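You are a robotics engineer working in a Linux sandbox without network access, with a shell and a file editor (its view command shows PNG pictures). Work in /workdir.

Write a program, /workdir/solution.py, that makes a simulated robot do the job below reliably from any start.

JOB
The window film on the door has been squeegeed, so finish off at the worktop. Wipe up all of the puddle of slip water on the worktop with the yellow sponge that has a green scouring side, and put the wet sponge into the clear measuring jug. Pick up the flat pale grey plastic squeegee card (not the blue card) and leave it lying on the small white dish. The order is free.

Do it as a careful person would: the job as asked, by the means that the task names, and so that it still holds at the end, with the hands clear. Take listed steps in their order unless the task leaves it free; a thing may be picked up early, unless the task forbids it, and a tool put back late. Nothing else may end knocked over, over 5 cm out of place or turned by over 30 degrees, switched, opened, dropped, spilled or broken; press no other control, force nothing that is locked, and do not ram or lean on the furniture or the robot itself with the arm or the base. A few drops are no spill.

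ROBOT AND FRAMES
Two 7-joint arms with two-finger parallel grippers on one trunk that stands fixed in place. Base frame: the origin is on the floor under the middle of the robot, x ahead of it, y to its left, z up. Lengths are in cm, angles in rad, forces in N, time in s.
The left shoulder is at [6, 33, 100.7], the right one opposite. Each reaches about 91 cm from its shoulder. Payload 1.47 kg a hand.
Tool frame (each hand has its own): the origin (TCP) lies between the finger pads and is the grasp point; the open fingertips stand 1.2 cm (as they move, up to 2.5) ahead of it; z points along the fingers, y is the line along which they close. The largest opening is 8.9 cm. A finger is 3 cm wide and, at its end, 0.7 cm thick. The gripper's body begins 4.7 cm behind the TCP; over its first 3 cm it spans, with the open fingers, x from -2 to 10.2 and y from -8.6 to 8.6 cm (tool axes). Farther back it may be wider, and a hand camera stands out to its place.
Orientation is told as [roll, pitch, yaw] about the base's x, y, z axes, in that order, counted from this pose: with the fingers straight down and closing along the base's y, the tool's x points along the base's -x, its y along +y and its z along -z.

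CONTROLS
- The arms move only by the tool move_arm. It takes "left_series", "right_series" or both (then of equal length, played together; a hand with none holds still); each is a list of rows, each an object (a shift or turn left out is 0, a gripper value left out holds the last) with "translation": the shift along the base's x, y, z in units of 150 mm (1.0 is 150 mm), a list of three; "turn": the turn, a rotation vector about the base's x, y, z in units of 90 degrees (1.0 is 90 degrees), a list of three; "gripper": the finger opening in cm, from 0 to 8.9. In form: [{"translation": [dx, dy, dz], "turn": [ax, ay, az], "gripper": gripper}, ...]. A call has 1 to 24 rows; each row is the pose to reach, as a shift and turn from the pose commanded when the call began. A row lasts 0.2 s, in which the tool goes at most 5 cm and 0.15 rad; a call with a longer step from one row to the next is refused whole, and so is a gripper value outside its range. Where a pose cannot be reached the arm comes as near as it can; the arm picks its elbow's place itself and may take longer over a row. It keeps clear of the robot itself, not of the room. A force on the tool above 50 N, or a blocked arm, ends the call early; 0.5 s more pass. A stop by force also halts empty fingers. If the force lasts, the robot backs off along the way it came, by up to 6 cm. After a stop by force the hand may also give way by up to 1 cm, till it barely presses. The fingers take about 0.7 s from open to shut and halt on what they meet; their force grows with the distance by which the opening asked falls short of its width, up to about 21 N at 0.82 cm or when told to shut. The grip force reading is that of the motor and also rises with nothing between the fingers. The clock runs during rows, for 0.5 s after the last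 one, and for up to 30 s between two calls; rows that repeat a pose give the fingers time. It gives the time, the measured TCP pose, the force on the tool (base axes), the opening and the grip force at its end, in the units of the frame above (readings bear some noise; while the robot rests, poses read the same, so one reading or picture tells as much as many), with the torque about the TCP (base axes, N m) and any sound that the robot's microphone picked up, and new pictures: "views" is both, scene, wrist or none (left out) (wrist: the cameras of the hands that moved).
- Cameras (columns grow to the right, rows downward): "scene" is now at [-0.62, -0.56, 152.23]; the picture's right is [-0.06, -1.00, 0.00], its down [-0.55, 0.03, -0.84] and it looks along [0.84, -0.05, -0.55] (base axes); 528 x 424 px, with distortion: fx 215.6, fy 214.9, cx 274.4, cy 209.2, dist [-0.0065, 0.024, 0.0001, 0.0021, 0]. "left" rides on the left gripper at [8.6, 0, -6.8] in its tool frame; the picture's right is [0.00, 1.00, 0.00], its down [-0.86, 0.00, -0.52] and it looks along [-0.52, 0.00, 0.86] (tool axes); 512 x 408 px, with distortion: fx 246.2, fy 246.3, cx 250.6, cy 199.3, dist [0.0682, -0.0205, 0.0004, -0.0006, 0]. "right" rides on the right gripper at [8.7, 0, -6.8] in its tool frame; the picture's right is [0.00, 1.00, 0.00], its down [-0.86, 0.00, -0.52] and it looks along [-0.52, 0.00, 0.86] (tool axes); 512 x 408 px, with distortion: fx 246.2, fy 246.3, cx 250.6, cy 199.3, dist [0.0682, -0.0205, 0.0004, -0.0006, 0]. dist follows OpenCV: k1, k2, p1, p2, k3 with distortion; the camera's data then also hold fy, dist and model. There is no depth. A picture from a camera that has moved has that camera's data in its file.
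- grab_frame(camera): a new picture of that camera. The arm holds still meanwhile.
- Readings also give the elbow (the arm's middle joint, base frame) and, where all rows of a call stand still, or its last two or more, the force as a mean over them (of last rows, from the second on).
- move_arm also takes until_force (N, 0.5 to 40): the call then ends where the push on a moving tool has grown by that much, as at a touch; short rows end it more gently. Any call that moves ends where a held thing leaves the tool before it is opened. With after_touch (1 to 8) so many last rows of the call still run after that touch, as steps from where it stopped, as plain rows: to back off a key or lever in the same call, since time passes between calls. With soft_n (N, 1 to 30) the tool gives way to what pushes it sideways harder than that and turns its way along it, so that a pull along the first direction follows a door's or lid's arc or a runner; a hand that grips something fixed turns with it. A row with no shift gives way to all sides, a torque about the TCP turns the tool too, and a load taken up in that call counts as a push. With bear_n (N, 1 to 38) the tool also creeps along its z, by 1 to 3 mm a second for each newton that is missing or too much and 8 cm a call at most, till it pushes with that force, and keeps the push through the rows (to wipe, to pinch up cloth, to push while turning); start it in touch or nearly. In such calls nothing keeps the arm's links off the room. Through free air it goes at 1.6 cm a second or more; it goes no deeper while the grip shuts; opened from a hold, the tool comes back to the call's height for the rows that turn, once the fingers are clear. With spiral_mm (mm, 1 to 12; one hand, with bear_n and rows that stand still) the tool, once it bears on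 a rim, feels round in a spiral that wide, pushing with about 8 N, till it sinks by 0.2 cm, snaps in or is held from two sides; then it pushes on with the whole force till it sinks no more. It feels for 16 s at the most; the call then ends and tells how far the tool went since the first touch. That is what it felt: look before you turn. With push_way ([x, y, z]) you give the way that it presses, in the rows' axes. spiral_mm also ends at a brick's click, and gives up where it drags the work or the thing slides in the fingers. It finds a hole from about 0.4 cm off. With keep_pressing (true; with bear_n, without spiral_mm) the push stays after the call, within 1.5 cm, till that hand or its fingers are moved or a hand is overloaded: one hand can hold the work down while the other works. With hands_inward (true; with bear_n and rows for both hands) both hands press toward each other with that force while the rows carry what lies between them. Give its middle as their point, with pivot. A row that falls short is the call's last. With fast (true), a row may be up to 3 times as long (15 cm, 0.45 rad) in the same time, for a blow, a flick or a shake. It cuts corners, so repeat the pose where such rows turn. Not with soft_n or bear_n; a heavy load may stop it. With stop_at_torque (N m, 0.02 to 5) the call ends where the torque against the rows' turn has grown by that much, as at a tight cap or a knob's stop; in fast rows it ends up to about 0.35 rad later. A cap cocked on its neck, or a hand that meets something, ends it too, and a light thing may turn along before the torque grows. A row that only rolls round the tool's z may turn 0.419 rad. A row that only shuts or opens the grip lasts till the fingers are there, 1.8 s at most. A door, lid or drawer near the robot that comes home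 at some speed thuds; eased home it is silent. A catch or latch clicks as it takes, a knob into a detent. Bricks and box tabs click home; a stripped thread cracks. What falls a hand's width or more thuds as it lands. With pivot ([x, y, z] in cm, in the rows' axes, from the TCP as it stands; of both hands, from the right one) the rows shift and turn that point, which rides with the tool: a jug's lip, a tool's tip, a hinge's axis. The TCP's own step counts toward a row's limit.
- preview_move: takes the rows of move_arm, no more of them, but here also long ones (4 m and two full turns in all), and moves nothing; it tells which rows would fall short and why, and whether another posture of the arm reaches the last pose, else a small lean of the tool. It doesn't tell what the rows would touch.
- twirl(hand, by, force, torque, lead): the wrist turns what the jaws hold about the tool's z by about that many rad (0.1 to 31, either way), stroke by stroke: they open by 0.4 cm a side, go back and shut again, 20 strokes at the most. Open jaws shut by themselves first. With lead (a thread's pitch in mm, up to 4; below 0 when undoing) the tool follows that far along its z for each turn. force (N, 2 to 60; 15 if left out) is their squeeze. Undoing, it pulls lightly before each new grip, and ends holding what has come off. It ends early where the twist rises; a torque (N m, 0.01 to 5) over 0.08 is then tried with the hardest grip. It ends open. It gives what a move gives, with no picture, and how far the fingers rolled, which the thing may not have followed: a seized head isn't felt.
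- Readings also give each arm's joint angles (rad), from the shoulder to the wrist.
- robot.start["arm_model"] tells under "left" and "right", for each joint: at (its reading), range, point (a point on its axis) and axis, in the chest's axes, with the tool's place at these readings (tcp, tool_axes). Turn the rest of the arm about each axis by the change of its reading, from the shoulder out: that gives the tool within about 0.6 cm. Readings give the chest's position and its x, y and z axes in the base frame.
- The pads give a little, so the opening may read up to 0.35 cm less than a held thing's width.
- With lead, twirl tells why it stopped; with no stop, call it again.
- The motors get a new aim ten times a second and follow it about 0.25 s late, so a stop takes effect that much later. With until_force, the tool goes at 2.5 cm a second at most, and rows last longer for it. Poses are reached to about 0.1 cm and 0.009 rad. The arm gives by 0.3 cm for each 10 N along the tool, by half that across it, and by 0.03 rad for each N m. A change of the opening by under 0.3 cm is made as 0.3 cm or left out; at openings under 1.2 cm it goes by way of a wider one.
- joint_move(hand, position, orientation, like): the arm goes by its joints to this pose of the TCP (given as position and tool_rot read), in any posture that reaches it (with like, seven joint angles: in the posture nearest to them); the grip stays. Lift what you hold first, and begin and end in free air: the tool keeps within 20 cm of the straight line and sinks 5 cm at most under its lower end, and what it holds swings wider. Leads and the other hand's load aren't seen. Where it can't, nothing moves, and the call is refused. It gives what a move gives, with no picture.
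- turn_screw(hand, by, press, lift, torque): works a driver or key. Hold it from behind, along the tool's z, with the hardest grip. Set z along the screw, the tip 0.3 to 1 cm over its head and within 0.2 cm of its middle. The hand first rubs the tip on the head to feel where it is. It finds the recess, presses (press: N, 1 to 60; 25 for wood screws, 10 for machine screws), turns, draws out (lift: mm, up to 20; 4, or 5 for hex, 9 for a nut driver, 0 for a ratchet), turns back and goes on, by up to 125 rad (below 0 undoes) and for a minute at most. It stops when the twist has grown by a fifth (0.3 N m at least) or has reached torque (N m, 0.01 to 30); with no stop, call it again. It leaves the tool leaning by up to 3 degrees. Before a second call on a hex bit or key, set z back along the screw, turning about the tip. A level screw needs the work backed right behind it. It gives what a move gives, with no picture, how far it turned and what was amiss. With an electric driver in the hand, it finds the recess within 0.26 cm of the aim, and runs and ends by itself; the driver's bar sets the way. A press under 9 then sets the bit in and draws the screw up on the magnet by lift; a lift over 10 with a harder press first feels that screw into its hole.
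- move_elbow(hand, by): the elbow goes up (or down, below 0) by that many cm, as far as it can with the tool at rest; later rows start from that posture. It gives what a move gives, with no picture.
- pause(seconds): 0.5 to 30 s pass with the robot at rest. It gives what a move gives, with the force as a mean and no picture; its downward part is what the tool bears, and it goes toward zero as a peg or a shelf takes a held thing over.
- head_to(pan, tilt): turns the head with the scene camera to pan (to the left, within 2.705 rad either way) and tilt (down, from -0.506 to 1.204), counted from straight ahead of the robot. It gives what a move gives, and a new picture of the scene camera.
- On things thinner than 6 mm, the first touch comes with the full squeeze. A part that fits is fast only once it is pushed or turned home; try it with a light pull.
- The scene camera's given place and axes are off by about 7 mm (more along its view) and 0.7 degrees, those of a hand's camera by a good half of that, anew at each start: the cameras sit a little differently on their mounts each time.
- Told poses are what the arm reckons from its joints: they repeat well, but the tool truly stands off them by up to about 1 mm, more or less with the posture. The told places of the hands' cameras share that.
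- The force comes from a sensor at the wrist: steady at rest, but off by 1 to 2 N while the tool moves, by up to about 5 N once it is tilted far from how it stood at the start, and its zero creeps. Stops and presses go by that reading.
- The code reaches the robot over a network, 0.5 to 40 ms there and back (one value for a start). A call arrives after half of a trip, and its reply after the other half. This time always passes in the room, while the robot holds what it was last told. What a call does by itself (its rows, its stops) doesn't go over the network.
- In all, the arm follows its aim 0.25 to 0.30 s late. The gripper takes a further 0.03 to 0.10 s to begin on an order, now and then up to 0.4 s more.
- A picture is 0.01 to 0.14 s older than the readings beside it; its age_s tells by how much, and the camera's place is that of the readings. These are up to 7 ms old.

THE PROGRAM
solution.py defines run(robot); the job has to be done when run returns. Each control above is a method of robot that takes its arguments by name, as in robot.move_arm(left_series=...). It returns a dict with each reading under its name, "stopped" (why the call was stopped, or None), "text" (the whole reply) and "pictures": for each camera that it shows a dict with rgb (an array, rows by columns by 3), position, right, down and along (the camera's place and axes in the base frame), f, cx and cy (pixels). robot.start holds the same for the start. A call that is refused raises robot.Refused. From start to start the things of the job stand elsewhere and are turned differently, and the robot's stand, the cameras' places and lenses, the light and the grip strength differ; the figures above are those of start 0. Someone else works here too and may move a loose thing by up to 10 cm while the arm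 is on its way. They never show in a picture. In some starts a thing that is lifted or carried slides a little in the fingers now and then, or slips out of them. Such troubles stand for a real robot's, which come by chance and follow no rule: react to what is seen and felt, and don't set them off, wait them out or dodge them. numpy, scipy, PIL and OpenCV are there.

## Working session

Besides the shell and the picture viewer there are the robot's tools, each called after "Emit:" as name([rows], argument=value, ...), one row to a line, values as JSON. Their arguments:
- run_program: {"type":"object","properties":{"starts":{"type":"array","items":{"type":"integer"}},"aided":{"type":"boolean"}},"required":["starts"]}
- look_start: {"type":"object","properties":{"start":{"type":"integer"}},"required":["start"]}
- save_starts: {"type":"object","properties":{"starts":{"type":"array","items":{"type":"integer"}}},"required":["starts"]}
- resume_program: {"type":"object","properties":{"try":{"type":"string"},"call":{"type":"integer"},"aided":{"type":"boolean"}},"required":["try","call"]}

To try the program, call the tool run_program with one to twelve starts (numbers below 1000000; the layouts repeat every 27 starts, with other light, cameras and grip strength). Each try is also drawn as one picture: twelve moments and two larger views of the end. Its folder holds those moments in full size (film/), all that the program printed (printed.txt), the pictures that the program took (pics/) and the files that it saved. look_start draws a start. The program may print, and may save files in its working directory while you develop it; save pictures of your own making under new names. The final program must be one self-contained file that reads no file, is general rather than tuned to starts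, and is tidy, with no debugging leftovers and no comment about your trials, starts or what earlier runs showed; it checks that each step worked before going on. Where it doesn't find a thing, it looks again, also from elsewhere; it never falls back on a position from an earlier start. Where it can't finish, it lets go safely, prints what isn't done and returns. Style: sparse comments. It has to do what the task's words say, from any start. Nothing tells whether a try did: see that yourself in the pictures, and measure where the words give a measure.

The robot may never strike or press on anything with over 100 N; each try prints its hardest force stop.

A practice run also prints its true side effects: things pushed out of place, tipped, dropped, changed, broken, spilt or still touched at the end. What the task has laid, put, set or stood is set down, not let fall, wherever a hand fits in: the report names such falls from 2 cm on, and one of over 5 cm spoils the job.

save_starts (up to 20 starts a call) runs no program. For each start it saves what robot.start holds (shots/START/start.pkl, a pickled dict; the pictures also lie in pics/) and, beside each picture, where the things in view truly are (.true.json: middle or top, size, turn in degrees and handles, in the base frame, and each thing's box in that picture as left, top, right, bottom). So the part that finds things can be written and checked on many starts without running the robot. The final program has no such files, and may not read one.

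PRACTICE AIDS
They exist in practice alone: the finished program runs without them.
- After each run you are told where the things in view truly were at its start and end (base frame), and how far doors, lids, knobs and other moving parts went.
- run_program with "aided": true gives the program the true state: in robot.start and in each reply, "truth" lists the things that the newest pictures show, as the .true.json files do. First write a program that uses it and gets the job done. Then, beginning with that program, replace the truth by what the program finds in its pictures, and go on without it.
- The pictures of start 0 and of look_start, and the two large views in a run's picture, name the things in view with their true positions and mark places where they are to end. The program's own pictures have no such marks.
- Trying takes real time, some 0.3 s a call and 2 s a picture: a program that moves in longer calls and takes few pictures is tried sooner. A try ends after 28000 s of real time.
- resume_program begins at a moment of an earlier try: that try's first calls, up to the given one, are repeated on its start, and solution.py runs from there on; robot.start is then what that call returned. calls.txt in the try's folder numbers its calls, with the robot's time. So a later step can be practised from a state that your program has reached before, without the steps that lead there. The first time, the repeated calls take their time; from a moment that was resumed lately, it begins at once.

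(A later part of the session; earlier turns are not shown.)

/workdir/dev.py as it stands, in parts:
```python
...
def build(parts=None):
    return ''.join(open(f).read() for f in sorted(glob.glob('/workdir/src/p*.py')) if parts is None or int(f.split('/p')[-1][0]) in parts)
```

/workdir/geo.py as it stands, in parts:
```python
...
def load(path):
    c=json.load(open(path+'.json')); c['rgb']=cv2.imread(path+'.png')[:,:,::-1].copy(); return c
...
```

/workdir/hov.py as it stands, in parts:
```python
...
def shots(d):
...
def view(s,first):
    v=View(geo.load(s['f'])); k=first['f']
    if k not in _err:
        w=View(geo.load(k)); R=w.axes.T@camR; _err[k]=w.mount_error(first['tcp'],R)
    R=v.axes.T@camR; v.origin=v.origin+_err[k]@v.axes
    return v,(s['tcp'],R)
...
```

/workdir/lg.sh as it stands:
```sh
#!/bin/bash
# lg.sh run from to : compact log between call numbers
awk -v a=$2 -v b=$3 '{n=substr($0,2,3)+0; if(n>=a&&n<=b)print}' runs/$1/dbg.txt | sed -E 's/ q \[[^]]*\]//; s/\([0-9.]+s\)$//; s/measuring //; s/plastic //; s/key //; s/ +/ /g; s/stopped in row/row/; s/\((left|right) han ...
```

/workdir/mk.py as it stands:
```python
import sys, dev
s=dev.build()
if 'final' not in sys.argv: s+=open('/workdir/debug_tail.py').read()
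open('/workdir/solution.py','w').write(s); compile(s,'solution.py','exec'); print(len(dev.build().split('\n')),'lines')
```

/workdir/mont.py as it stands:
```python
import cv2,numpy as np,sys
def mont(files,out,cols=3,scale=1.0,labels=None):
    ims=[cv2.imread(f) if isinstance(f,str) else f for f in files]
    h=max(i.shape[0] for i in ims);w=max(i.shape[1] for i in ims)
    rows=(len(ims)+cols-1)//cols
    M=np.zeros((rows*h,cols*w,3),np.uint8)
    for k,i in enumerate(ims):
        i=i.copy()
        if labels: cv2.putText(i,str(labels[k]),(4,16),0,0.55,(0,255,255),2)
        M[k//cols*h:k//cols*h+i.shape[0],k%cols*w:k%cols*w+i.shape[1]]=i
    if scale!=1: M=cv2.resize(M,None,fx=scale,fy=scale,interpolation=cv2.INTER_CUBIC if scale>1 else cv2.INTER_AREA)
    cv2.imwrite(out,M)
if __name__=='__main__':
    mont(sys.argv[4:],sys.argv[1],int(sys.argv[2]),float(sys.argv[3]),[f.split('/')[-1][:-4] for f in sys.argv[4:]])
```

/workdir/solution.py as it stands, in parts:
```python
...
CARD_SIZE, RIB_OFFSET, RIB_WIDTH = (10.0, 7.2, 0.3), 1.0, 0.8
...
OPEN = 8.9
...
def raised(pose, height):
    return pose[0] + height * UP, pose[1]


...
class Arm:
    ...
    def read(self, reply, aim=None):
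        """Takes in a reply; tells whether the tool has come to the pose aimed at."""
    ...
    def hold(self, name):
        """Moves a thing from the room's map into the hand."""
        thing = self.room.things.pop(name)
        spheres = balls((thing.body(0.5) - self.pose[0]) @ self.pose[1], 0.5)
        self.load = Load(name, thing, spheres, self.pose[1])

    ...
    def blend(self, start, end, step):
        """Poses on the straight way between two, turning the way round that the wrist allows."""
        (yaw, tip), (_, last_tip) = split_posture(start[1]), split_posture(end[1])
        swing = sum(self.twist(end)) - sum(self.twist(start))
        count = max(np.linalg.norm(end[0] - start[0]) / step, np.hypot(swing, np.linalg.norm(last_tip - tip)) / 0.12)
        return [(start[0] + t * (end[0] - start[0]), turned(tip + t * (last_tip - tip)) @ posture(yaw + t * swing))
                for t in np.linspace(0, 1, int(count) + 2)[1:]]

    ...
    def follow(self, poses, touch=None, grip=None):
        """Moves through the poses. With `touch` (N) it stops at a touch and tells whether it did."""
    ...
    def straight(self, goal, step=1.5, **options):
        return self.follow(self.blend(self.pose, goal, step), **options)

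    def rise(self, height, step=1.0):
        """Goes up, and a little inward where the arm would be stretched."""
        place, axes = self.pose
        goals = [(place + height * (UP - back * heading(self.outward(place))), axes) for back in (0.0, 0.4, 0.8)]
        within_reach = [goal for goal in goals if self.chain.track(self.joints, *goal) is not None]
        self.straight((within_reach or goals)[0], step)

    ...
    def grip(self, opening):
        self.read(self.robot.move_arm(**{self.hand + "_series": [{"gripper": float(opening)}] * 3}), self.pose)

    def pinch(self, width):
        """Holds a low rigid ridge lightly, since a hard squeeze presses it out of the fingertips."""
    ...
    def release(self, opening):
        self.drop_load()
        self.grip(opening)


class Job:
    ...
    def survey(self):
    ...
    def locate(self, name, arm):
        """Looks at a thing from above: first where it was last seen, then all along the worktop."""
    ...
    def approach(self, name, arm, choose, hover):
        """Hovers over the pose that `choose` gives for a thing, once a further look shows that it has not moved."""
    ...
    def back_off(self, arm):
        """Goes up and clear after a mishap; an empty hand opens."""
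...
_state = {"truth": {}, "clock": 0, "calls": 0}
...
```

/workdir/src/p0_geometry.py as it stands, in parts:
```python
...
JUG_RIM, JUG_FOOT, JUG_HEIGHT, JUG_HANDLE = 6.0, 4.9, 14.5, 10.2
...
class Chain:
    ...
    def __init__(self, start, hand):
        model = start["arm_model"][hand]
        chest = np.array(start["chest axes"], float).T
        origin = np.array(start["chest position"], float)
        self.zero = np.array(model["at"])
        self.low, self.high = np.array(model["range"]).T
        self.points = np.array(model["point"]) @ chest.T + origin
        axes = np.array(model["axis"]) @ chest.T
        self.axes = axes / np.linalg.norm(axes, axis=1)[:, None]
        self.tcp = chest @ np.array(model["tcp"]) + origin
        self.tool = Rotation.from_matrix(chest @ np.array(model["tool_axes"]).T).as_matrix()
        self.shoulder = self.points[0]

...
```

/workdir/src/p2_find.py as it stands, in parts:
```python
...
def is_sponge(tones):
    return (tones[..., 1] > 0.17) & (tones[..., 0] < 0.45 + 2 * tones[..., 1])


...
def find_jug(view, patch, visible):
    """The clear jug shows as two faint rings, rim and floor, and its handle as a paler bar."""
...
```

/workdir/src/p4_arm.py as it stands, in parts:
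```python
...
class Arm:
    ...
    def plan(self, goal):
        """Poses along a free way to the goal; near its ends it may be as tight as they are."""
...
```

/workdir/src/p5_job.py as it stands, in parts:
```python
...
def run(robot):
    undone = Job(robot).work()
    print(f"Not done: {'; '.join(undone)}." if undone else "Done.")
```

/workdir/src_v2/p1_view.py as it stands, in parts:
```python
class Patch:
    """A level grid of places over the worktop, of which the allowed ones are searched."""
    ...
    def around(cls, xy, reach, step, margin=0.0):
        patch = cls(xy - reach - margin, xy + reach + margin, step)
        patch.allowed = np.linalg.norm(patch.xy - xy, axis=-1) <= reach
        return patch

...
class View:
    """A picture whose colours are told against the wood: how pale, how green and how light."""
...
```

View /workdir/runs/022_start69/film.png

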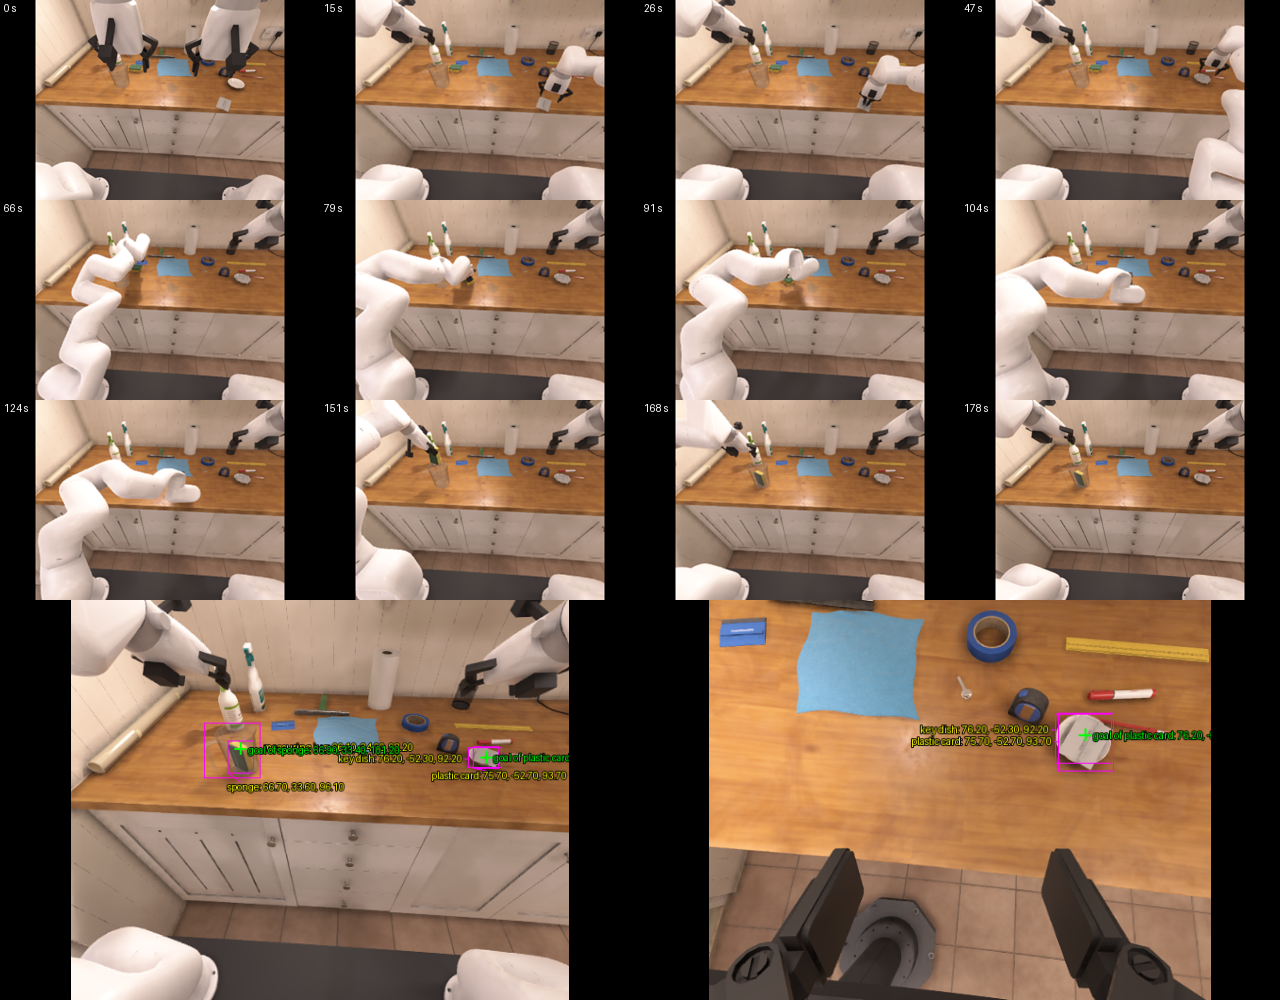

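Emit:
run_program(starts=[74,75,76,77,78,79,80,81,82,83,84,85], aided=true)

```text
start 74: the program ran to its end; ended at 174 s after 80 calls; force stops 0; side effects: none; picture: runs/023_start74/film.png
truly, at the start (base frame, cm): sponge middle [57.3, 17.9, 92.6]; measuring jug middle [67.9, 45.3, 98.2], turned 33.0 degrees; plastic card middle [68.4, -23.6, 91.3], turned -100.0 degrees; key dish middle [66.3, -45.0, 92.2], turned 126.0 degrees
truly, at the end (base frame, cm): sponge middle [65.8, 45.2, 96.1]; measuring jug middle [67.9, 45.3, 98.2], turned 33.0 degrees; plastic card middle [66.4, -45.3, 93.7], turned -99.0 degrees; key dish middle [66.3, -45.0, 92.2], turned 126.0 degrees; sprayer trigger middle [87.2, 42.8, 111.5], turned to -0.0 degrees (shut 0.0, open 22.0)
truly, parts that move: sprayer trigger turns from 0 (shut) to 22 (open) degrees: -0 at the start, -0 to -0 on the way, -0 at the end; tool drawer slides from 0 (shut) to 420 (open) mm: 0 at the start, 0 to 0 on the way, 0 at the end; tape drawer slides from 0 (shut) to 420 (open) mm: 0 at the start, 0 to 0 on the way, 0 at the end
Done.

start 75: the program ran to its end; ended at 148 s after 70 calls; force stops 0; side effects: none; picture: runs/023_start75/film.png
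truly, at the start (base frame, cm): sponge middle [63.6, 13.1, 92.6]; measuring jug middle [76.2, 29.6, 98.2], turned -62.0 degrees; plastic card middle [65.3, -43.0, 91.3], turned -144.0 degrees; key dish middle [65.7, -19.2, 92.2], turned -119.0 degrees
truly, at the end (base frame, cm): sponge middle [75.0, 31.4, 96.1]; measuring jug middle [76.2, 29.6, 98.2], turned -62.0 degrees; plastic card middle [65.7, -19.4, 93.7], turned -144.0 degrees; key dish middle [65.7, -19.2, 92.2], turned -119.0 degrees
truly, parts that move: tool drawer slides from 0 (shut) to 420 (open) mm: 0 at the start, 0 to 0 on the way, 0 at the end; tape drawer slides from 0 (shut) to 420 (open) mm: 0 at the start, 0 to 0 on the way, 0 at the end; sprayer trigger turns from 0 (shut) to 22 (open) degrees: -0 at the start, -0 to -0 on the way, -0 at the end; glass cleaner trigger turns from 0 (shut) to 20 (open) degrees: -0 at the start, -0 to -0 on the way, -0 at the end
Done.

start 76: the program ran to its end; ended at 173 s after 81 calls; force stops 0; side effects: none; picture: runs/023_start76/film.png
truly, at the start (base frame, cm): sponge middle [53.4, 14.2, 92.6]; measuring jug middle [68.4, 40.3, 98.2], turned -55.0 degrees; plastic card middle [54.1, -33.8, 91.3], turned 27.0 degrees; key dish middle [56.4, -12.9, 92.2], turned 92.0 degrees
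truly, at the end (base frame, cm): sponge middle [67.0, 41.9, 96.1]; measuring jug middle [68.4, 40.3, 98.2], turned -55.0 degrees; plastic card middle [56.1, -12.7, 93.7], turned 26.0 degrees; key dish middle [56.4, -12.9, 92.2], turned 92.0 degrees; sprayer trigger middle [82.2, 52.8, 111.5], turned to -0.0 degrees (shut 0.0, open 22.0)
truly, parts that move: sprayer trigger turns from 0 (shut) to 22 (open) degrees: -0 at the start, -0 to -0 on the way, -0 at the end; tool drawer slides from 0 (shut) to 420 (open) mm: 0 at the start, 0 to 0 on the way, 0 at the end; tape drawer slides from 0 (shut) to 420 (open) mm: 0 at the start, 0 to 0 on the way, 0 at the end
Done.

start 77: the program ran to its end; ended at 168 s after 78 calls; force stops 0; side effects: none; picture: runs/023_start77/film.png
truly, at the start (base frame, cm): sponge middle [69.1, 16.6, 92.6]; measuring jug middle [57.3, 38.1, 98.2], turned -135.0 degrees; plastic card middle [53.7, -24.0, 91.3], turned 68.0 degrees; key dish middle [68.8, -35.3, 92.2], turned -175.0 degrees
truly, at the end (base frame, cm): sponge middle [58.0, 39.1, 96.1]; measuring jug middle [57.3, 38.1, 98.2], turned -135.0 degrees; plastic card middle [68.8, -35.5, 93.7], turned 68.0 degrees; key dish middle [68.8, -35.3, 92.2], turned -175.0 degrees; sprayer trigger middle [86.1, 43.6, 111.5], turned to -0.0 degrees (shut 0.0, open 22.0)
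truly, parts that move: sprayer trigger turns from 0 (shut) to 22 (open) degrees: -0 at the start, -0 to -0 on the way, -0 at the end; tool drawer slides from 0 (shut) to 420 (open) mm: 0 at the start, 0 to 0 on the way, 0 at the end; tape drawer slides from 0 (shut) to 420 (open) mm: 0 at the start, 0 to 0 on the way, 0 at the end
Done.

start 78: the program ran to its end; ended at 173 s after 80 calls; force stops 0; side effects: none; picture: runs/023_start78/film.png
truly, at the start (base frame, cm): sponge middle [57.3, 15.6, 92.6]; measuring jug middle [80.5, 22.5, 98.2], turned 122.0 degrees; plastic card middle [54.9, -21.6, 91.3], turned -37.0 degrees; key dish middle [66.1, -41.9, 92.2], turned 173.0 degrees
truly, at the end (base frame, cm): sponge middle [81.1, 21.9, 96.1]; measuring jug middle [80.4, 22.7, 98.2], turned 120.0 degrees; plastic card middle [65.9, -41.4, 93.7], turned -37.0 degrees; key dish middle [66.1, -41.9, 92.2], turned 173.0 degrees; sprayer trigger middle [79.0, 43.6, 111.5], turned to -0.0 degrees (shut 0.0, open 22.0); spray head middle [81.6, 44.6, 104.2], turned 20.0 degrees
truly, parts that move: sprayer trigger turns from 0 (shut) to 22 (open) degrees: -0 at the start, -0 to -0 on the way, -0 at the end; tool drawer slides from 0 (shut) to 420 (open) mm: 0 at the start, 0 to 0 on the way, 0 at the end; tape drawer slides from 0 (shut) to 420 (open) mm: 0 at the start, 0 to 0 on the way, 0 at the end
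Done.

start 79: the program ran to its end; ended at 148 s after 66 calls; force stops 0; side effects: none; picture: runs/023_start79/film.png
truly, at the start (base frame, cm): sponge middle [71.5, 23.4, 92.6]; measuring jug middle [70.2, 45.1, 98.2], turned 29.0 degrees; plastic card middle [68.3, -25.5, 91.3], turned 179.0 degrees; key dish middle [60.4, -43.3, 92.2], turned -109.0 degrees
truly, at the end (base frame, cm): sponge middle [68.6, 44.6, 96.1]; measuring jug middle [70.2, 45.1, 98.2], turned 29.0 degrees; plastic card middle [60.4, -43.5, 93.7], turned 178.0 degrees; key dish middle [60.4, -43.3, 92.2], turned -109.0 degrees; sprayer trigger middle [88.7, 38.6, 111.5], turned to -0.0 degrees (shut 0.0, open 22.0)
truly, parts that move: sprayer trigger turns from 0 (shut) to 22 (open) degrees: -0 at the start, -0 to -0 on the way, -0 at the end; tool drawer slides from 0 (shut) to 420 (open) mm: 0 at the start, 0 to 0 on the way, 0 at the end; tape drawer slides from 0 (shut) to 420 (open) mm: 0 at the start, 0 to 0 on the way, 0 at the end
Done.

start 80: the program ran to its end; ended at 149 s after 69 calls; force stops 0; side effects: none; picture: runs/023_start80/film.png
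truly, at the start (base frame, cm): sponge middle [64.7, 23.0, 92.6]; measuring jug middle [62.3, 41.2, 98.2], turned -75.0 degrees; plastic card middle [59.0, -6.7, 91.3], turned 0.0 degrees; key dish middle [57.8, -20.8, 92.2], turned 64.0 degrees
truly, at the end (base frame, cm): sponge middle [61.4, 43.2, 96.1]; measuring jug middle [62.3, 41.2, 98.2], turned -75.0 degrees; plastic card middle [57.5, -20.5, 93.7], turned 0.0 degrees; key dish middle [57.8, -20.8, 92.2], turned 64.0 degrees; sprayer trigger middle [82.2, 52.2, 111.5], turned to -0.0 degrees (shut 0.0, open 22.0)
truly, parts that move: sprayer trigger turns from 0 (shut) to 22 (open) degrees: -0 at the start, -0 to -0 on the way, -0 at the end; tool drawer slides from 0 (shut) to 420 (open) mm: 0 at the start, 0 to 0 on the way, 0 at the end; tape drawer slides from 0 (shut) to 420 (open) mm: 0 at the start, 0 to 0 on the way, 0 at the end
Done.

start 81: the program ran to its end; ended at 151 s after 68 calls; force stops 0; side effects: none; picture: runs/023_start81/film.png
truly, at the start (base frame, cm): sponge middle [77.9, 16.7, 92.6]; measuring jug middle [72.5, 47.3, 98.2], turned 169.0 degrees; plastic card middle [54.4, -33.2, 91.3], turned 51.0 degrees; key dish middle [70.9, -42.8, 92.2], turned -99.0 degrees; rear ceiling lamp dimmer middle [41.9, 78.9, 115.2], turned to 189.0 degrees (shut 0.0, open 270.0); shelf lamp dimmer middle [45.4, 78.9, 115.2], turned to 0.0 degrees (shut 0.0, open 270.0); porch lamp dimmer middle [49.0, 78.9, 115.2], turned to 0.0 degrees (shut 0.0, open 270.0)
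truly, at the end (base frame, cm): sponge middle [73.5, 47.6, 96.1]; measuring jug middle [72.5, 47.3, 98.2], turned 169.0 degrees; plastic card middle [74.7, -40.1, 93.7], turned 50.0 degrees; key dish middle [75.5, -40.4, 92.2], turned -100.0 degrees; sprayer trigger middle [85.5, 38.6, 111.5], turned to -0.0 degrees (shut 0.0, open 22.0); spray head middle [88.1, 39.6, 104.2], turned 20.0 degrees
truly, parts that move: rear ceiling lamp dimmer turns from 0 (shut) to 270 (open) degrees: 189 at the start, 189 to 189 on the way, 189 at the end; shelf lamp dimmer turns from 0 (shut) to 270 (open) degrees: 0 at the start, 0 to 0 on the way, 0 at the end; porch lamp dimmer turns from 0 (shut) to 270 (open) degrees: 0 at the start, 0 to 0 on the way, 0 at the end; sprayer trigger turns from 0 (shut) to 22 (open) degrees: -0 at the start, -0 to -0 on the way, -0 at the end; tool drawer slides from 0 (shut) to 420 (open) mm: 0 at the start, 0 to 0 on the way, 0 at the end; glass cleaner trigger turns from 0 (shut) to 20 (open) degrees: -0 at the start, -0 to -0 on the way, -0 at the end; tape drawer slides from 0 (shut) to 420 (open) mm: 0 at the start, 0 to 0 on the way, 0 at the end
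Done.

start 82: the program ran to its end; ended at 372 s after 182 calls; force stops 0; side effects: none; picture: runs/023_start82/film.png
truly, at the start (base frame, cm): sponge middle [73.9, 13.2, 92.6]; measuring jug middle [67.3, 34.2, 98.2], turned 29.0 degrees; plastic card middle [69.2, -25.1, 91.3], turned 164.0 degrees; key dish middle [61.4, -42.0, 92.2], turned -23.0 degrees; porch lamp dimmer middle [54.0, 83.9, 115.2], turned to 0.0 degrees (shut 0.0, open 270.0)
truly, at the end (base frame, cm): sponge middle [65.4, 33.9, 96.1]; measuring jug middle [67.2, 34.2, 98.2], turned 28.0 degrees; plastic card middle [61.2, -42.1, 93.7], turned 164.0 degrees; key dish middle [61.4, -42.0, 92.2], turned -23.0 degrees; sprayer trigger middle [83.5, 43.6, 111.5], turned to -0.0 degrees (shut 0.0, open 22.0); spray head middle [86.1, 44.6, 104.2], turned 20.0 degrees
truly, parts that move: porch lamp dimmer turns from 0 (shut) to 270 (open) degrees: 0 at the start, 0 to 0 on the way, 0 at the end; sprayer trigger turns from 0 (shut) to 22 (open) degrees: -0 at the start, -0 to -0 on the way, -0 at the end; tool drawer slides from 0 (shut) to 420 (open) mm: 0 at the start, 0 to 0 on the way, 0 at the end; tape drawer slides from 0 (shut) to 420 (open) mm: 0 at the start, 0 to 0 on the way, 0 at the end
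Trying again: the sponge cannot be reached.
Trying again: the sponge cannot be reached.
Trying again: the sponge cannot be reached.
Trying again: the sponge cannot be reached.
Trying again: the sponge cannot be reached.
Trying again: the sponge cannot be reached.
Trying again: the sponge cannot be reached.
Trying again: the sponge cannot be reached.
Not done: the sponge is not in the jug.

start 83: the program ran to its end; ended at 153 s after 72 calls; force stops 0; side effects: none; picture: runs/023_start83/film.png
truly, at the start (base frame, cm): sponge middle [64.5, 15.9, 92.6]; measuring jug middle [68.3, 40.5, 98.2], turned 156.0 degrees; plastic card middle [60.4, -17.6, 91.3], turned -177.0 degrees; key dish middle [63.0, -37.3, 92.2], turned -101.0 degrees
truly, at the end (base frame, cm): sponge middle [68.8, 39.9, 96.1]; measuring jug middle [68.3, 40.5, 98.2], turned 156.0 degrees; plastic card middle [62.6, -37.4, 93.7], turned -177.0 degrees; key dish middle [63.0, -37.3, 92.2], turned -101.0 degrees
truly, parts that move: tool drawer slides from 0 (shut) to 420 (open) mm: 0 at the start, 0 to 0 on the way, 0 at the end; tape drawer slides from 0 (shut) to 420 (open) mm: 0 at the start, 0 to 0 on the way, 0 at the end; sprayer trigger turns from 0 (shut) to 22 (open) degrees: -0 at the start, -0 to -0 on the way, -0 at the end
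Done.

start 84: the program ran to its end; ended at 181 s after 82 calls; force stops 0; side effects: none; picture: runs/023_start84/film.png
truly, at the start (base frame, cm): sponge middle [65.0, 12.3, 92.6]; measuring jug middle [60.7, 42.7, 98.2], turned -147.0 degrees; plastic card middle [59.0, -13.9, 91.3], turned -76.0 degrees; key dish middle [60.5, -37.5, 92.2], turned 95.0 degrees
truly, at the end (base frame, cm): sponge middle [61.6, 43.9, 96.1]; measuring jug middle [60.6, 42.8, 98.2], turned -147.0 degrees; plastic card middle [60.7, -37.6, 93.7], turned -77.0 degrees; key dish middle [60.5, -37.5, 92.2], turned 95.0 degrees; sprayer trigger middle [87.8, 43.6, 111.5], turned to -0.0 degrees (shut 0.0, open 22.0)
truly, parts that move: sprayer trigger turns from 0 (shut) to 22 (open) degrees: -0 at the start, -0 to -0 on the way, -0 at the end; tool drawer slides from 0 (shut) to 420 (open) mm: 0 at the start, 0 to 0 on the way, 0 at the end; tape drawer slides from 0 (shut) to 420 (open) mm: 0 at the start, 0 to 0 on the way, 0 at the end
Done.

start 85: the program ran to its end; ended at 177 s after 83 calls; force stops 0; side effects: none; picture: runs/023_start85/film.png
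truly, at the start (base frame, cm): sponge middle [68.4, 15.8, 92.6]; measuring jug middle [71.6, 46.1, 98.2], turned -17.0 degrees; plastic card middle [57.2, -17.7, 91.3], turned 126.0 degrees; key dish middle [72.0, -43.4, 92.2], turned -79.0 degrees
truly, at the end (base frame, cm): sponge middle [69.7, 46.9, 96.1]; measuring jug middle [71.4, 46.3, 98.2], turned -20.0 degrees; plastic card middle [72.1, -48.9, 93.7], turned 126.0 degrees; key dish middle [72.5, -49.0, 92.2], turned -78.0 degrees
truly, parts that move: tool drawer slides from 0 (shut) to 420 (open) mm: 0 at the start, 0 to 0 on the way, 0 at the end; tape drawer slides from 0 (shut) to 420 (open) mm: 0 at the start, 0 to 0 on the way, 0 at the end; sprayer trigger turns from 0 (shut) to 22 (open) degrees: -0 at the start, -0 to -0 on the way, -0 at the end; glass cleaner trigger turns from 0 (shut) to 20 (open) degrees: -0 at the start, -0 to -0 on the way, -0 at the end
Done.
```

```bash
cd /workdir; python3 rep.py 023 6 | cut -c1-300
```

```text
74 Done. [ 80  173.8] fetch1 wipe1 elb1 J3=1.2 | 
75 Done. [ 70  148.4] fetch0 wipe1 elb0 J3=1.2 | 
76 Done. [ 81  173.1] fetch1 wipe1 elb2 J3=1.4 | 
77 Done. [ 78  168.1] fetch1 wipe1 elb0 J3=0.5 | 
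78 Done. [ 80  173.3] fetch1 wipe1 elb2 J3=1.0 | 
79 Done. [ 66  147.5] fetch0 wipe1 elb0 J3=0.3 | 
80 Done. [ 69  148.7] fetch0 wipe1 elb0 J3=0.6 | 
81 Done. [ 68  150.7] fetch0 wipe1 elb0 J3=0.5 | 17:dish moved 5.2
82 Not done: the sponge is not in the jug. [182  372.0] fetch1 wipe1 elb3 J3=0.9 | 86:!the sponge cannot be reached; 101:!the sponge cannot be reached; 113:!the sponge cannot be reached; 124:!the sponge cannot be reached; 136:!the sponge cannot be reached; 151:!the sponge cannot be reached
83 Done. [ 72  152.7] fetch0 wipe1 elb2 J3=0.8 | 
84 Done. [ 82  181.0] fetch1 wipe1 elb0 J3=0.7 | 
85 Done. [ 83  176.8] fetch1 wipe1 elb0 J3=0.4 | 17:dish moved 5.6
```

```bash
cd /workdir && ./lg.sh 023_start82 68 88 | grep -v "^.. left" | head -24; ls runs/023_start82/pics | grep png | sed -n 14,24p | tr '\n' ' '; cat > wiped.py <<'E'
import sys,glob,re,os,subprocess
# the right camera's close look after the last wipe of each run
fs=[]
for d in sorted(glob.glob(f'runs/{sys.argv[1]}_start*'),key=lambda s:int(s.split('start')[1])):
    P=[f for f in sorted(glob.glob(d+'/pics/*.png')) if not os.path.basename(f).startswith('000')]
    i=0;last=None
    for l in open(d+'/dbg.txt'):
        if 'grab_frame' in l: i+=1
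        if 'water_left ->' in l: last=P[i-1]
    if last: fs.append(last)
subprocess.run(['python3','mont.py','view/a.png','4','0.72']+fs); print(fs)
E
python3 wiped.py 023 >/dev/null
```

```text
72 put_in_jug -> None 
72 unwind [ 56.6 33.5 118.5] yaw-179 lean34>1 -> None 
74 pic left sponge[65.4, 33.9, 96.1] jug[67.2, 34.2, 98.2] card[61.2, -42.1, 93.7] dish[61.4, -42.0, 92.2]
74 jug 0.85 -> Thing([66. 33.8], 25, h14.5+0.0, s0.80) 
74 sponge_is_in_jug -> False 
74 unwind [ 56.6 33.5 118.5] yaw-179 lean34>1 -> None 
76 pic left sponge[65.4, 33.9, 96.1] jug[67.2, 34.2, 98.2] card[61.2, -42.1, 93.7] dish[61.4, -42.0, 92.2]
76 sponge 0.85 -> Thing([65.2 34.1], 58, h9.0+0.0, s0.21) 
76 unwind [ 58.3 28.3 118.5] yaw-145 lean34>35 -> None 
78 pic left sponge[65.4, 33.9, 96.1] jug[67.2, 34.2, 98.2] card[61.2, -42.1, 93.7] dish[61.4, -42.0, 92.2]
78 sponge 0.85 -> Thing([65.3 34.2], 58, h9.0+0.0, s0.35) 
78 unwind [ 58.2 38.9 118.5] yaw146 lean34>-34 -> None 
80 pic left sponge[65.4, 33.9, 96.1] jug[67.2, 34.2, 98.2] card[61.2, -42.1, 93.7] dish[61.4, -42.0, 92.2]
80 sponge 0.85 -> Thing([65.3 34.1], 60, h9.0+0.0, s0.24) 
80 unwind [ 56.7 26.2 118.5] yaw172 lean34>-8 -> None 
82 pic left sponge[65.4, 33.9, 96.1] jug[67.2, 34.2, 98.2] card[61.2, -42.1, 93.7] dish[61.4, -42.0, 92.2]
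82 sponge 0.85 -> Thing([65.4 34.3], 58, h9.0+0.0, s0.49) 
82 unwind [ 53.9 4.8 118.5] yaw149 lean34>-31 -> None 
84 pic left sponge[65.4, 33.9, 96.1] jug[67.2, 34.2, 98.2] card[61.2, -42.1, 93.7] dish[61.4, -42.0, 92.2]
84 sponge 0.85 -> Thing([ 51.8 -36. ], -6, h3.2+0.0, s0.00) 
84 unwind [ 56.9 45.7 118.5] yaw-166 lean34>14 -> None 
86 pic left sponge[65.4, 33.9, 96.1] jug[67.2, 34.2, 98.2] card[61.2, -42.1, 93.7] dish[61.4, -42.0, 92.2]
86 sponge 0.85 -> Thing([65.3 33.7], 58, h9.0+0.0, s0.70) 
86 wiping_grasp -> None 
056_left.png 077_left.png 078_right.png 080_right.png 084_left.png 087_left.png 096_left.png 098_left.png 100_left.png 103_left.png 105_left.png 
```

View /workdir/view/a.png

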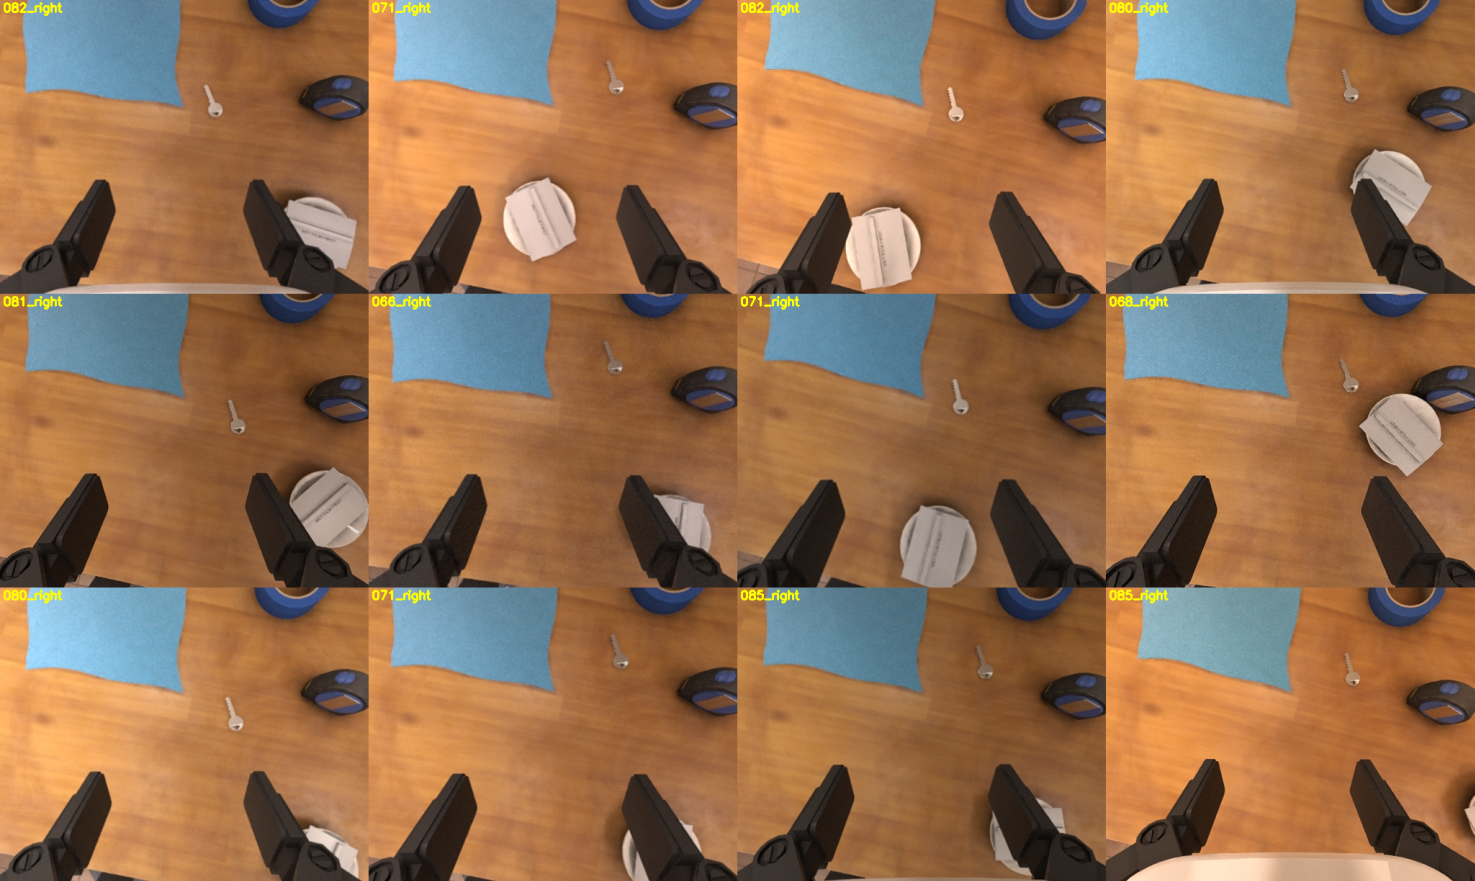

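```bash
cd /workdir && cat > wiped.py <<'E'
import sys,glob,re,os,cv2,numpy as np,geo,dev
S={}; exec(dev.build(),S); globals().update({k:v for k,v in S.items() if not k.startswith('__')})
# before / after maps of the paleness round the puddle; works from the pictures alone
tiles=[]
patch=Patch((52,-17),(82,13),0.17)
for d in sorted(glob.glob(f'runs/{sys.argv[1]}_start*'),key=lambda s:int(s.split('start')[1])):
    R=[f[:-4] for f in sorted(glob.glob(d+'/pics/*_right.png'))]
    low=[f for f in R if 119<geo.load(f)['position'][2]<124 and abs(geo.load(f)['position'][1]+18)<9]
    row=[]
    for f in (R[1],low[-1] if low else R[-1]):
        p=View(geo.load(f)).plan(patch)[...,0]; p=np.nan_to_num(p-np.nanmedian(p),nan=-1)
        row.append(np.clip(p*400+100,0,255).astype(np.uint8)[::-1,::-1])
    t=cv2.cvtColor(np.hstack(row),cv2.COLOR_GRAY2BGR); cv2.putText(t,d.split('start')[1],(3,14),0,0.5,(0,255,255),1); tiles.append(np.pad(t,((2,2),(3,3),(0,0))))
while len(tiles)%4: tiles.append(tiles[0]*0)
cv2.imwrite('view/a.png',np.vstack([np.hstack(tiles[i:i+4]) for i in range(0,len(tiles),4)]))
E
python3 wiped.py 023; python3 mont.py view/b.png 3 0.9 runs/023_start82/pics/096_left.png runs/023_start82/pics/100_left.png runs/023_start82/pics/105_left.png
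```

```text
(no output)
```

View /workdir/view/a.png

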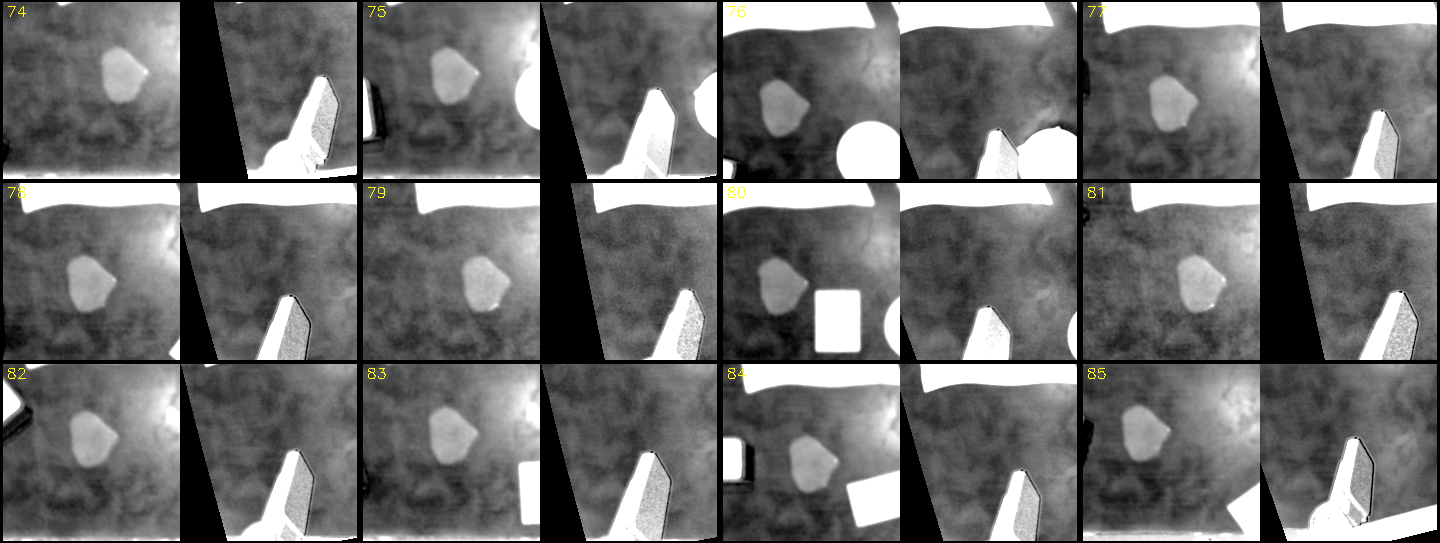

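View /workdir/view/b.png

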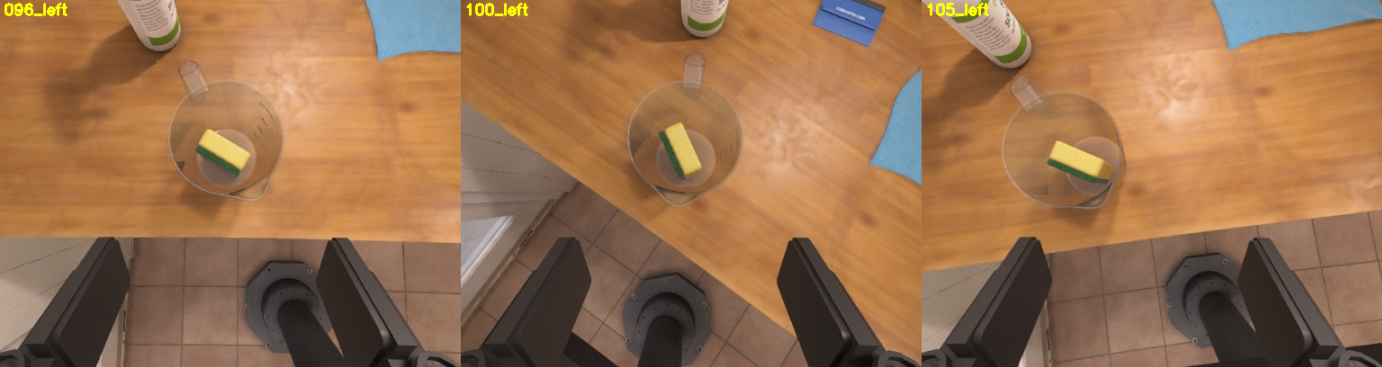

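```bash
cd /workdir && cat > t12.py <<'E'
from hov import *
for d in sorted(glob.glob('runs/02[23]_start*')):
    sh=[s for s in shots(d) if s['hand']=='left']
    s=[s for s in sh if s['o']>8 and 'sponge' in s['tr'] and 95.5<s['tr']['sponge'][2]<97][0]
    v,pose=view(s,sh[0])
    jug=find_jug(v,Patch.around(s['tr']['jug'][:2],5,0.25,7),0.85)
    p=Patch.around(jug.xy,JUG_FOOT,0.2); T=v.plan(p,5.0)[p.allowed]
    y=T[(T[:,1]>0.08)&(T[:,2]>0.1)]; g=T[(T[:,1]>0.08)&(T[:,2]<-0.3)]
    print(d[-2:],'frac',is_sponge(T).mean().round(2),'>.1',(T[:,1]>0.1).mean().round(2),'yellow',np.median(y,0).round(2),np.percentile(y[:,1],10).round(2),'green',np.median(g,0).round(2) if len(g) else '', 'rest',np.percentile(T[:,1],[5,40]).round(2))
E
python3 t12.py
```

```text
65 frac 0.33 >.1 0.37 yellow [0.28 0.22 0.46] 0.15 green [ 0.72  0.34 -0.39] rest [-0.07 -0.03]
69 frac 0.32 >.1 0.37 yellow [0.36 0.19 0.51] 0.15 green [ 0.75  0.32 -0.36] rest [-0.07 -0.04]
73 frac 0.32 >.1 0.38 yellow [0.06 0.2  0.46] 0.15 green [ 0.71  0.36 -0.43] rest [-0.05 -0.01]
74 frac 0.33 >.1 0.38 yellow [0.03 0.2  0.42] 0.15 green [ 0.73  0.38 -0.47] rest [-0.06 -0.01]
75 frac 0.28 >.1 0.36 yellow [0.25 0.17 0.51] 0.14 green [ 0.73  0.35 -0.38] rest [-0.07 -0.04]
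76 frac 0.32 >.1 0.38 yellow [0.1  0.19 0.51] 0.14 green [ 0.74  0.36 -0.38] rest [-0.05 -0.03]
77 frac 0.34 >.1 0.37 yellow [0.26 0.26 0.47] 0.17 green [ 0.75  0.35 -0.4 ] rest [-0.06 -0.03]
78 frac 0.31 >.1 0.37 yellow [0.22 0.2  0.55] 0.15 green [ 0.71  0.29 -0.37] rest [-0.06 -0.04]
79 frac 0.32 >.1 0.37 yellow [0.02 0.19 0.49] 0.15 green [ 0.74  0.36 -0.39] rest [-0.06 -0.04]
80 frac 0.32 >.1 0.38 yellow [0.03 0.2  0.51] 0.15 green [ 0.75  0.37 -0.37] rest [-0.05 -0.02]
81 frac 0.32 >.1 0.37 yellow [0.04 0.19 0.44] 0.15 green [ 0.7   0.37 -0.45] rest [-0.06 -0.03]
82 frac 0.09 >.1 0.36 yellow [0.23 0.16 0.5 ] 0.13 green [ 0.79  0.35 -0.37] rest [-0.09 -0.04]
83 frac 0.31 >.1 0.37 yellow [0.22 0.19 0.48] 0.15 green [ 0.74  0.36 -0.39] rest [-0.06 -0.02]
84 frac 0.32 >.1 0.37 yellow [0.15 0.19 0.47] 0.15 green [ 0.75  0.35 -0.4 ] rest [-0.07 -0.02]
85 frac 0.31 >.1 0.38 yellow [0.15 0.18 0.45] 0.14 green [ 0.68  0.35 -0.41] rest [-0.05 -0.02]
```

```bash
cd /workdir && sed -i 's/return (tones\[..., 1\] > 0.17) & (tones/return (tones[..., 1] > 0.11) \& (tones/' src/p2_find.py && grep -n "def is_sponge" -A1 src/p2_find.py && cat > exp_grip3.py <<'E'

def _rel(robot, arm, name):
    r = robot.grab_frame(camera=arm.hand)
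    c = [t["centre"] for t in r["truth"] if t["name"] == name]
    return "?" if not c else "/".join(f"{v:.1f}" for v in (np.array(c[0]) - arm.measured[0]))

def _carry(robot, arm, name, seconds, info):
    t0 = _state["clock"]; p = arm.pose; r = (p[0] + [0, -3, 0], p[1])
    try:
        while _state["clock"] - t0 < seconds:
            info += " " + _rel(robot, arm, name)
            arm.follow([x for k in range(11) for x in arm.blend(p, r, 1.6) + arm.blend(r, p, 1.6)])
        print(info, _rel(robot, arm, name), "HELD"); return True
    except Trouble as e:
        print(info, f"LOST {_state['clock']-t0:.0f}s"); return False

def _run(robot):
    job = Job(robot); job.survey()
    def card(hard):
        arm = job.right
        job.locate("card", arm)
        grasp = job.approach("card", arm, job.card_grasp, 4.5)
        arm.grip(2.6); arm.straight(raised(grasp, 1.2), step=0.5); arm.straight(raised(grasp, -0.8), step=0.1, touch=3.5)
        arm.grip(0) if hard else arm.pinch(RIB_WIDTH)
        info = f"card {arm.opening} {arm.squeeze}N"
        if arm.opening < 0.4: print(info, "gone at closing"); return job.back_off(arm)
        arm.hold("card")
        try: arm.rise(1.2, step=0.4)
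        except Trouble: print(info, "lost on lifting"); return job.back_off(arm)
        if _carry(robot, arm, "plastic card", 36, info):
            arm.straight(raised(arm.pose, -1.1), step=0.3); arm.release(2.5)
        job.back_off(arm)
    def sponge(opening):
        arm = job.left
        job.locate("sponge", arm)
        grasp = job.approach("sponge", arm, job.fetching_grasp, 4.5)
        arm.straight(grasp, step=0.6); arm.grip(opening); arm.grip(opening)
        arm.hold("sponge"); arm.rise(3.0)
        if _carry(robot, arm, "sponge", 66, f"sponge {arm.opening} {arm.squeeze}N"):
            arm.straight(raised(arm.pose, -2.7), step=0.5); arm.release(OPEN)
        job.back_off(arm)
    for f, a in ((card, 1), (card, 1), (sponge, 0), (sponge, 4.6), (card, 0), (card, 1)):
        try: f(a)
        except Trouble as e: print("trouble", e)
E
python3 mk.py && python3 - <<'E'
s=open('/workdir/solution.py').read()+open('/workdir/exp_grip3.py').read()
open('/workdir/solution.py','w').write(s)
E
```

```text
35:def is_sponge(tones):
36-    return (tones[..., 1] > 0.11) & (tones[..., 0] < 0.45 + 2 * tones[..., 1])
1161 lines
```

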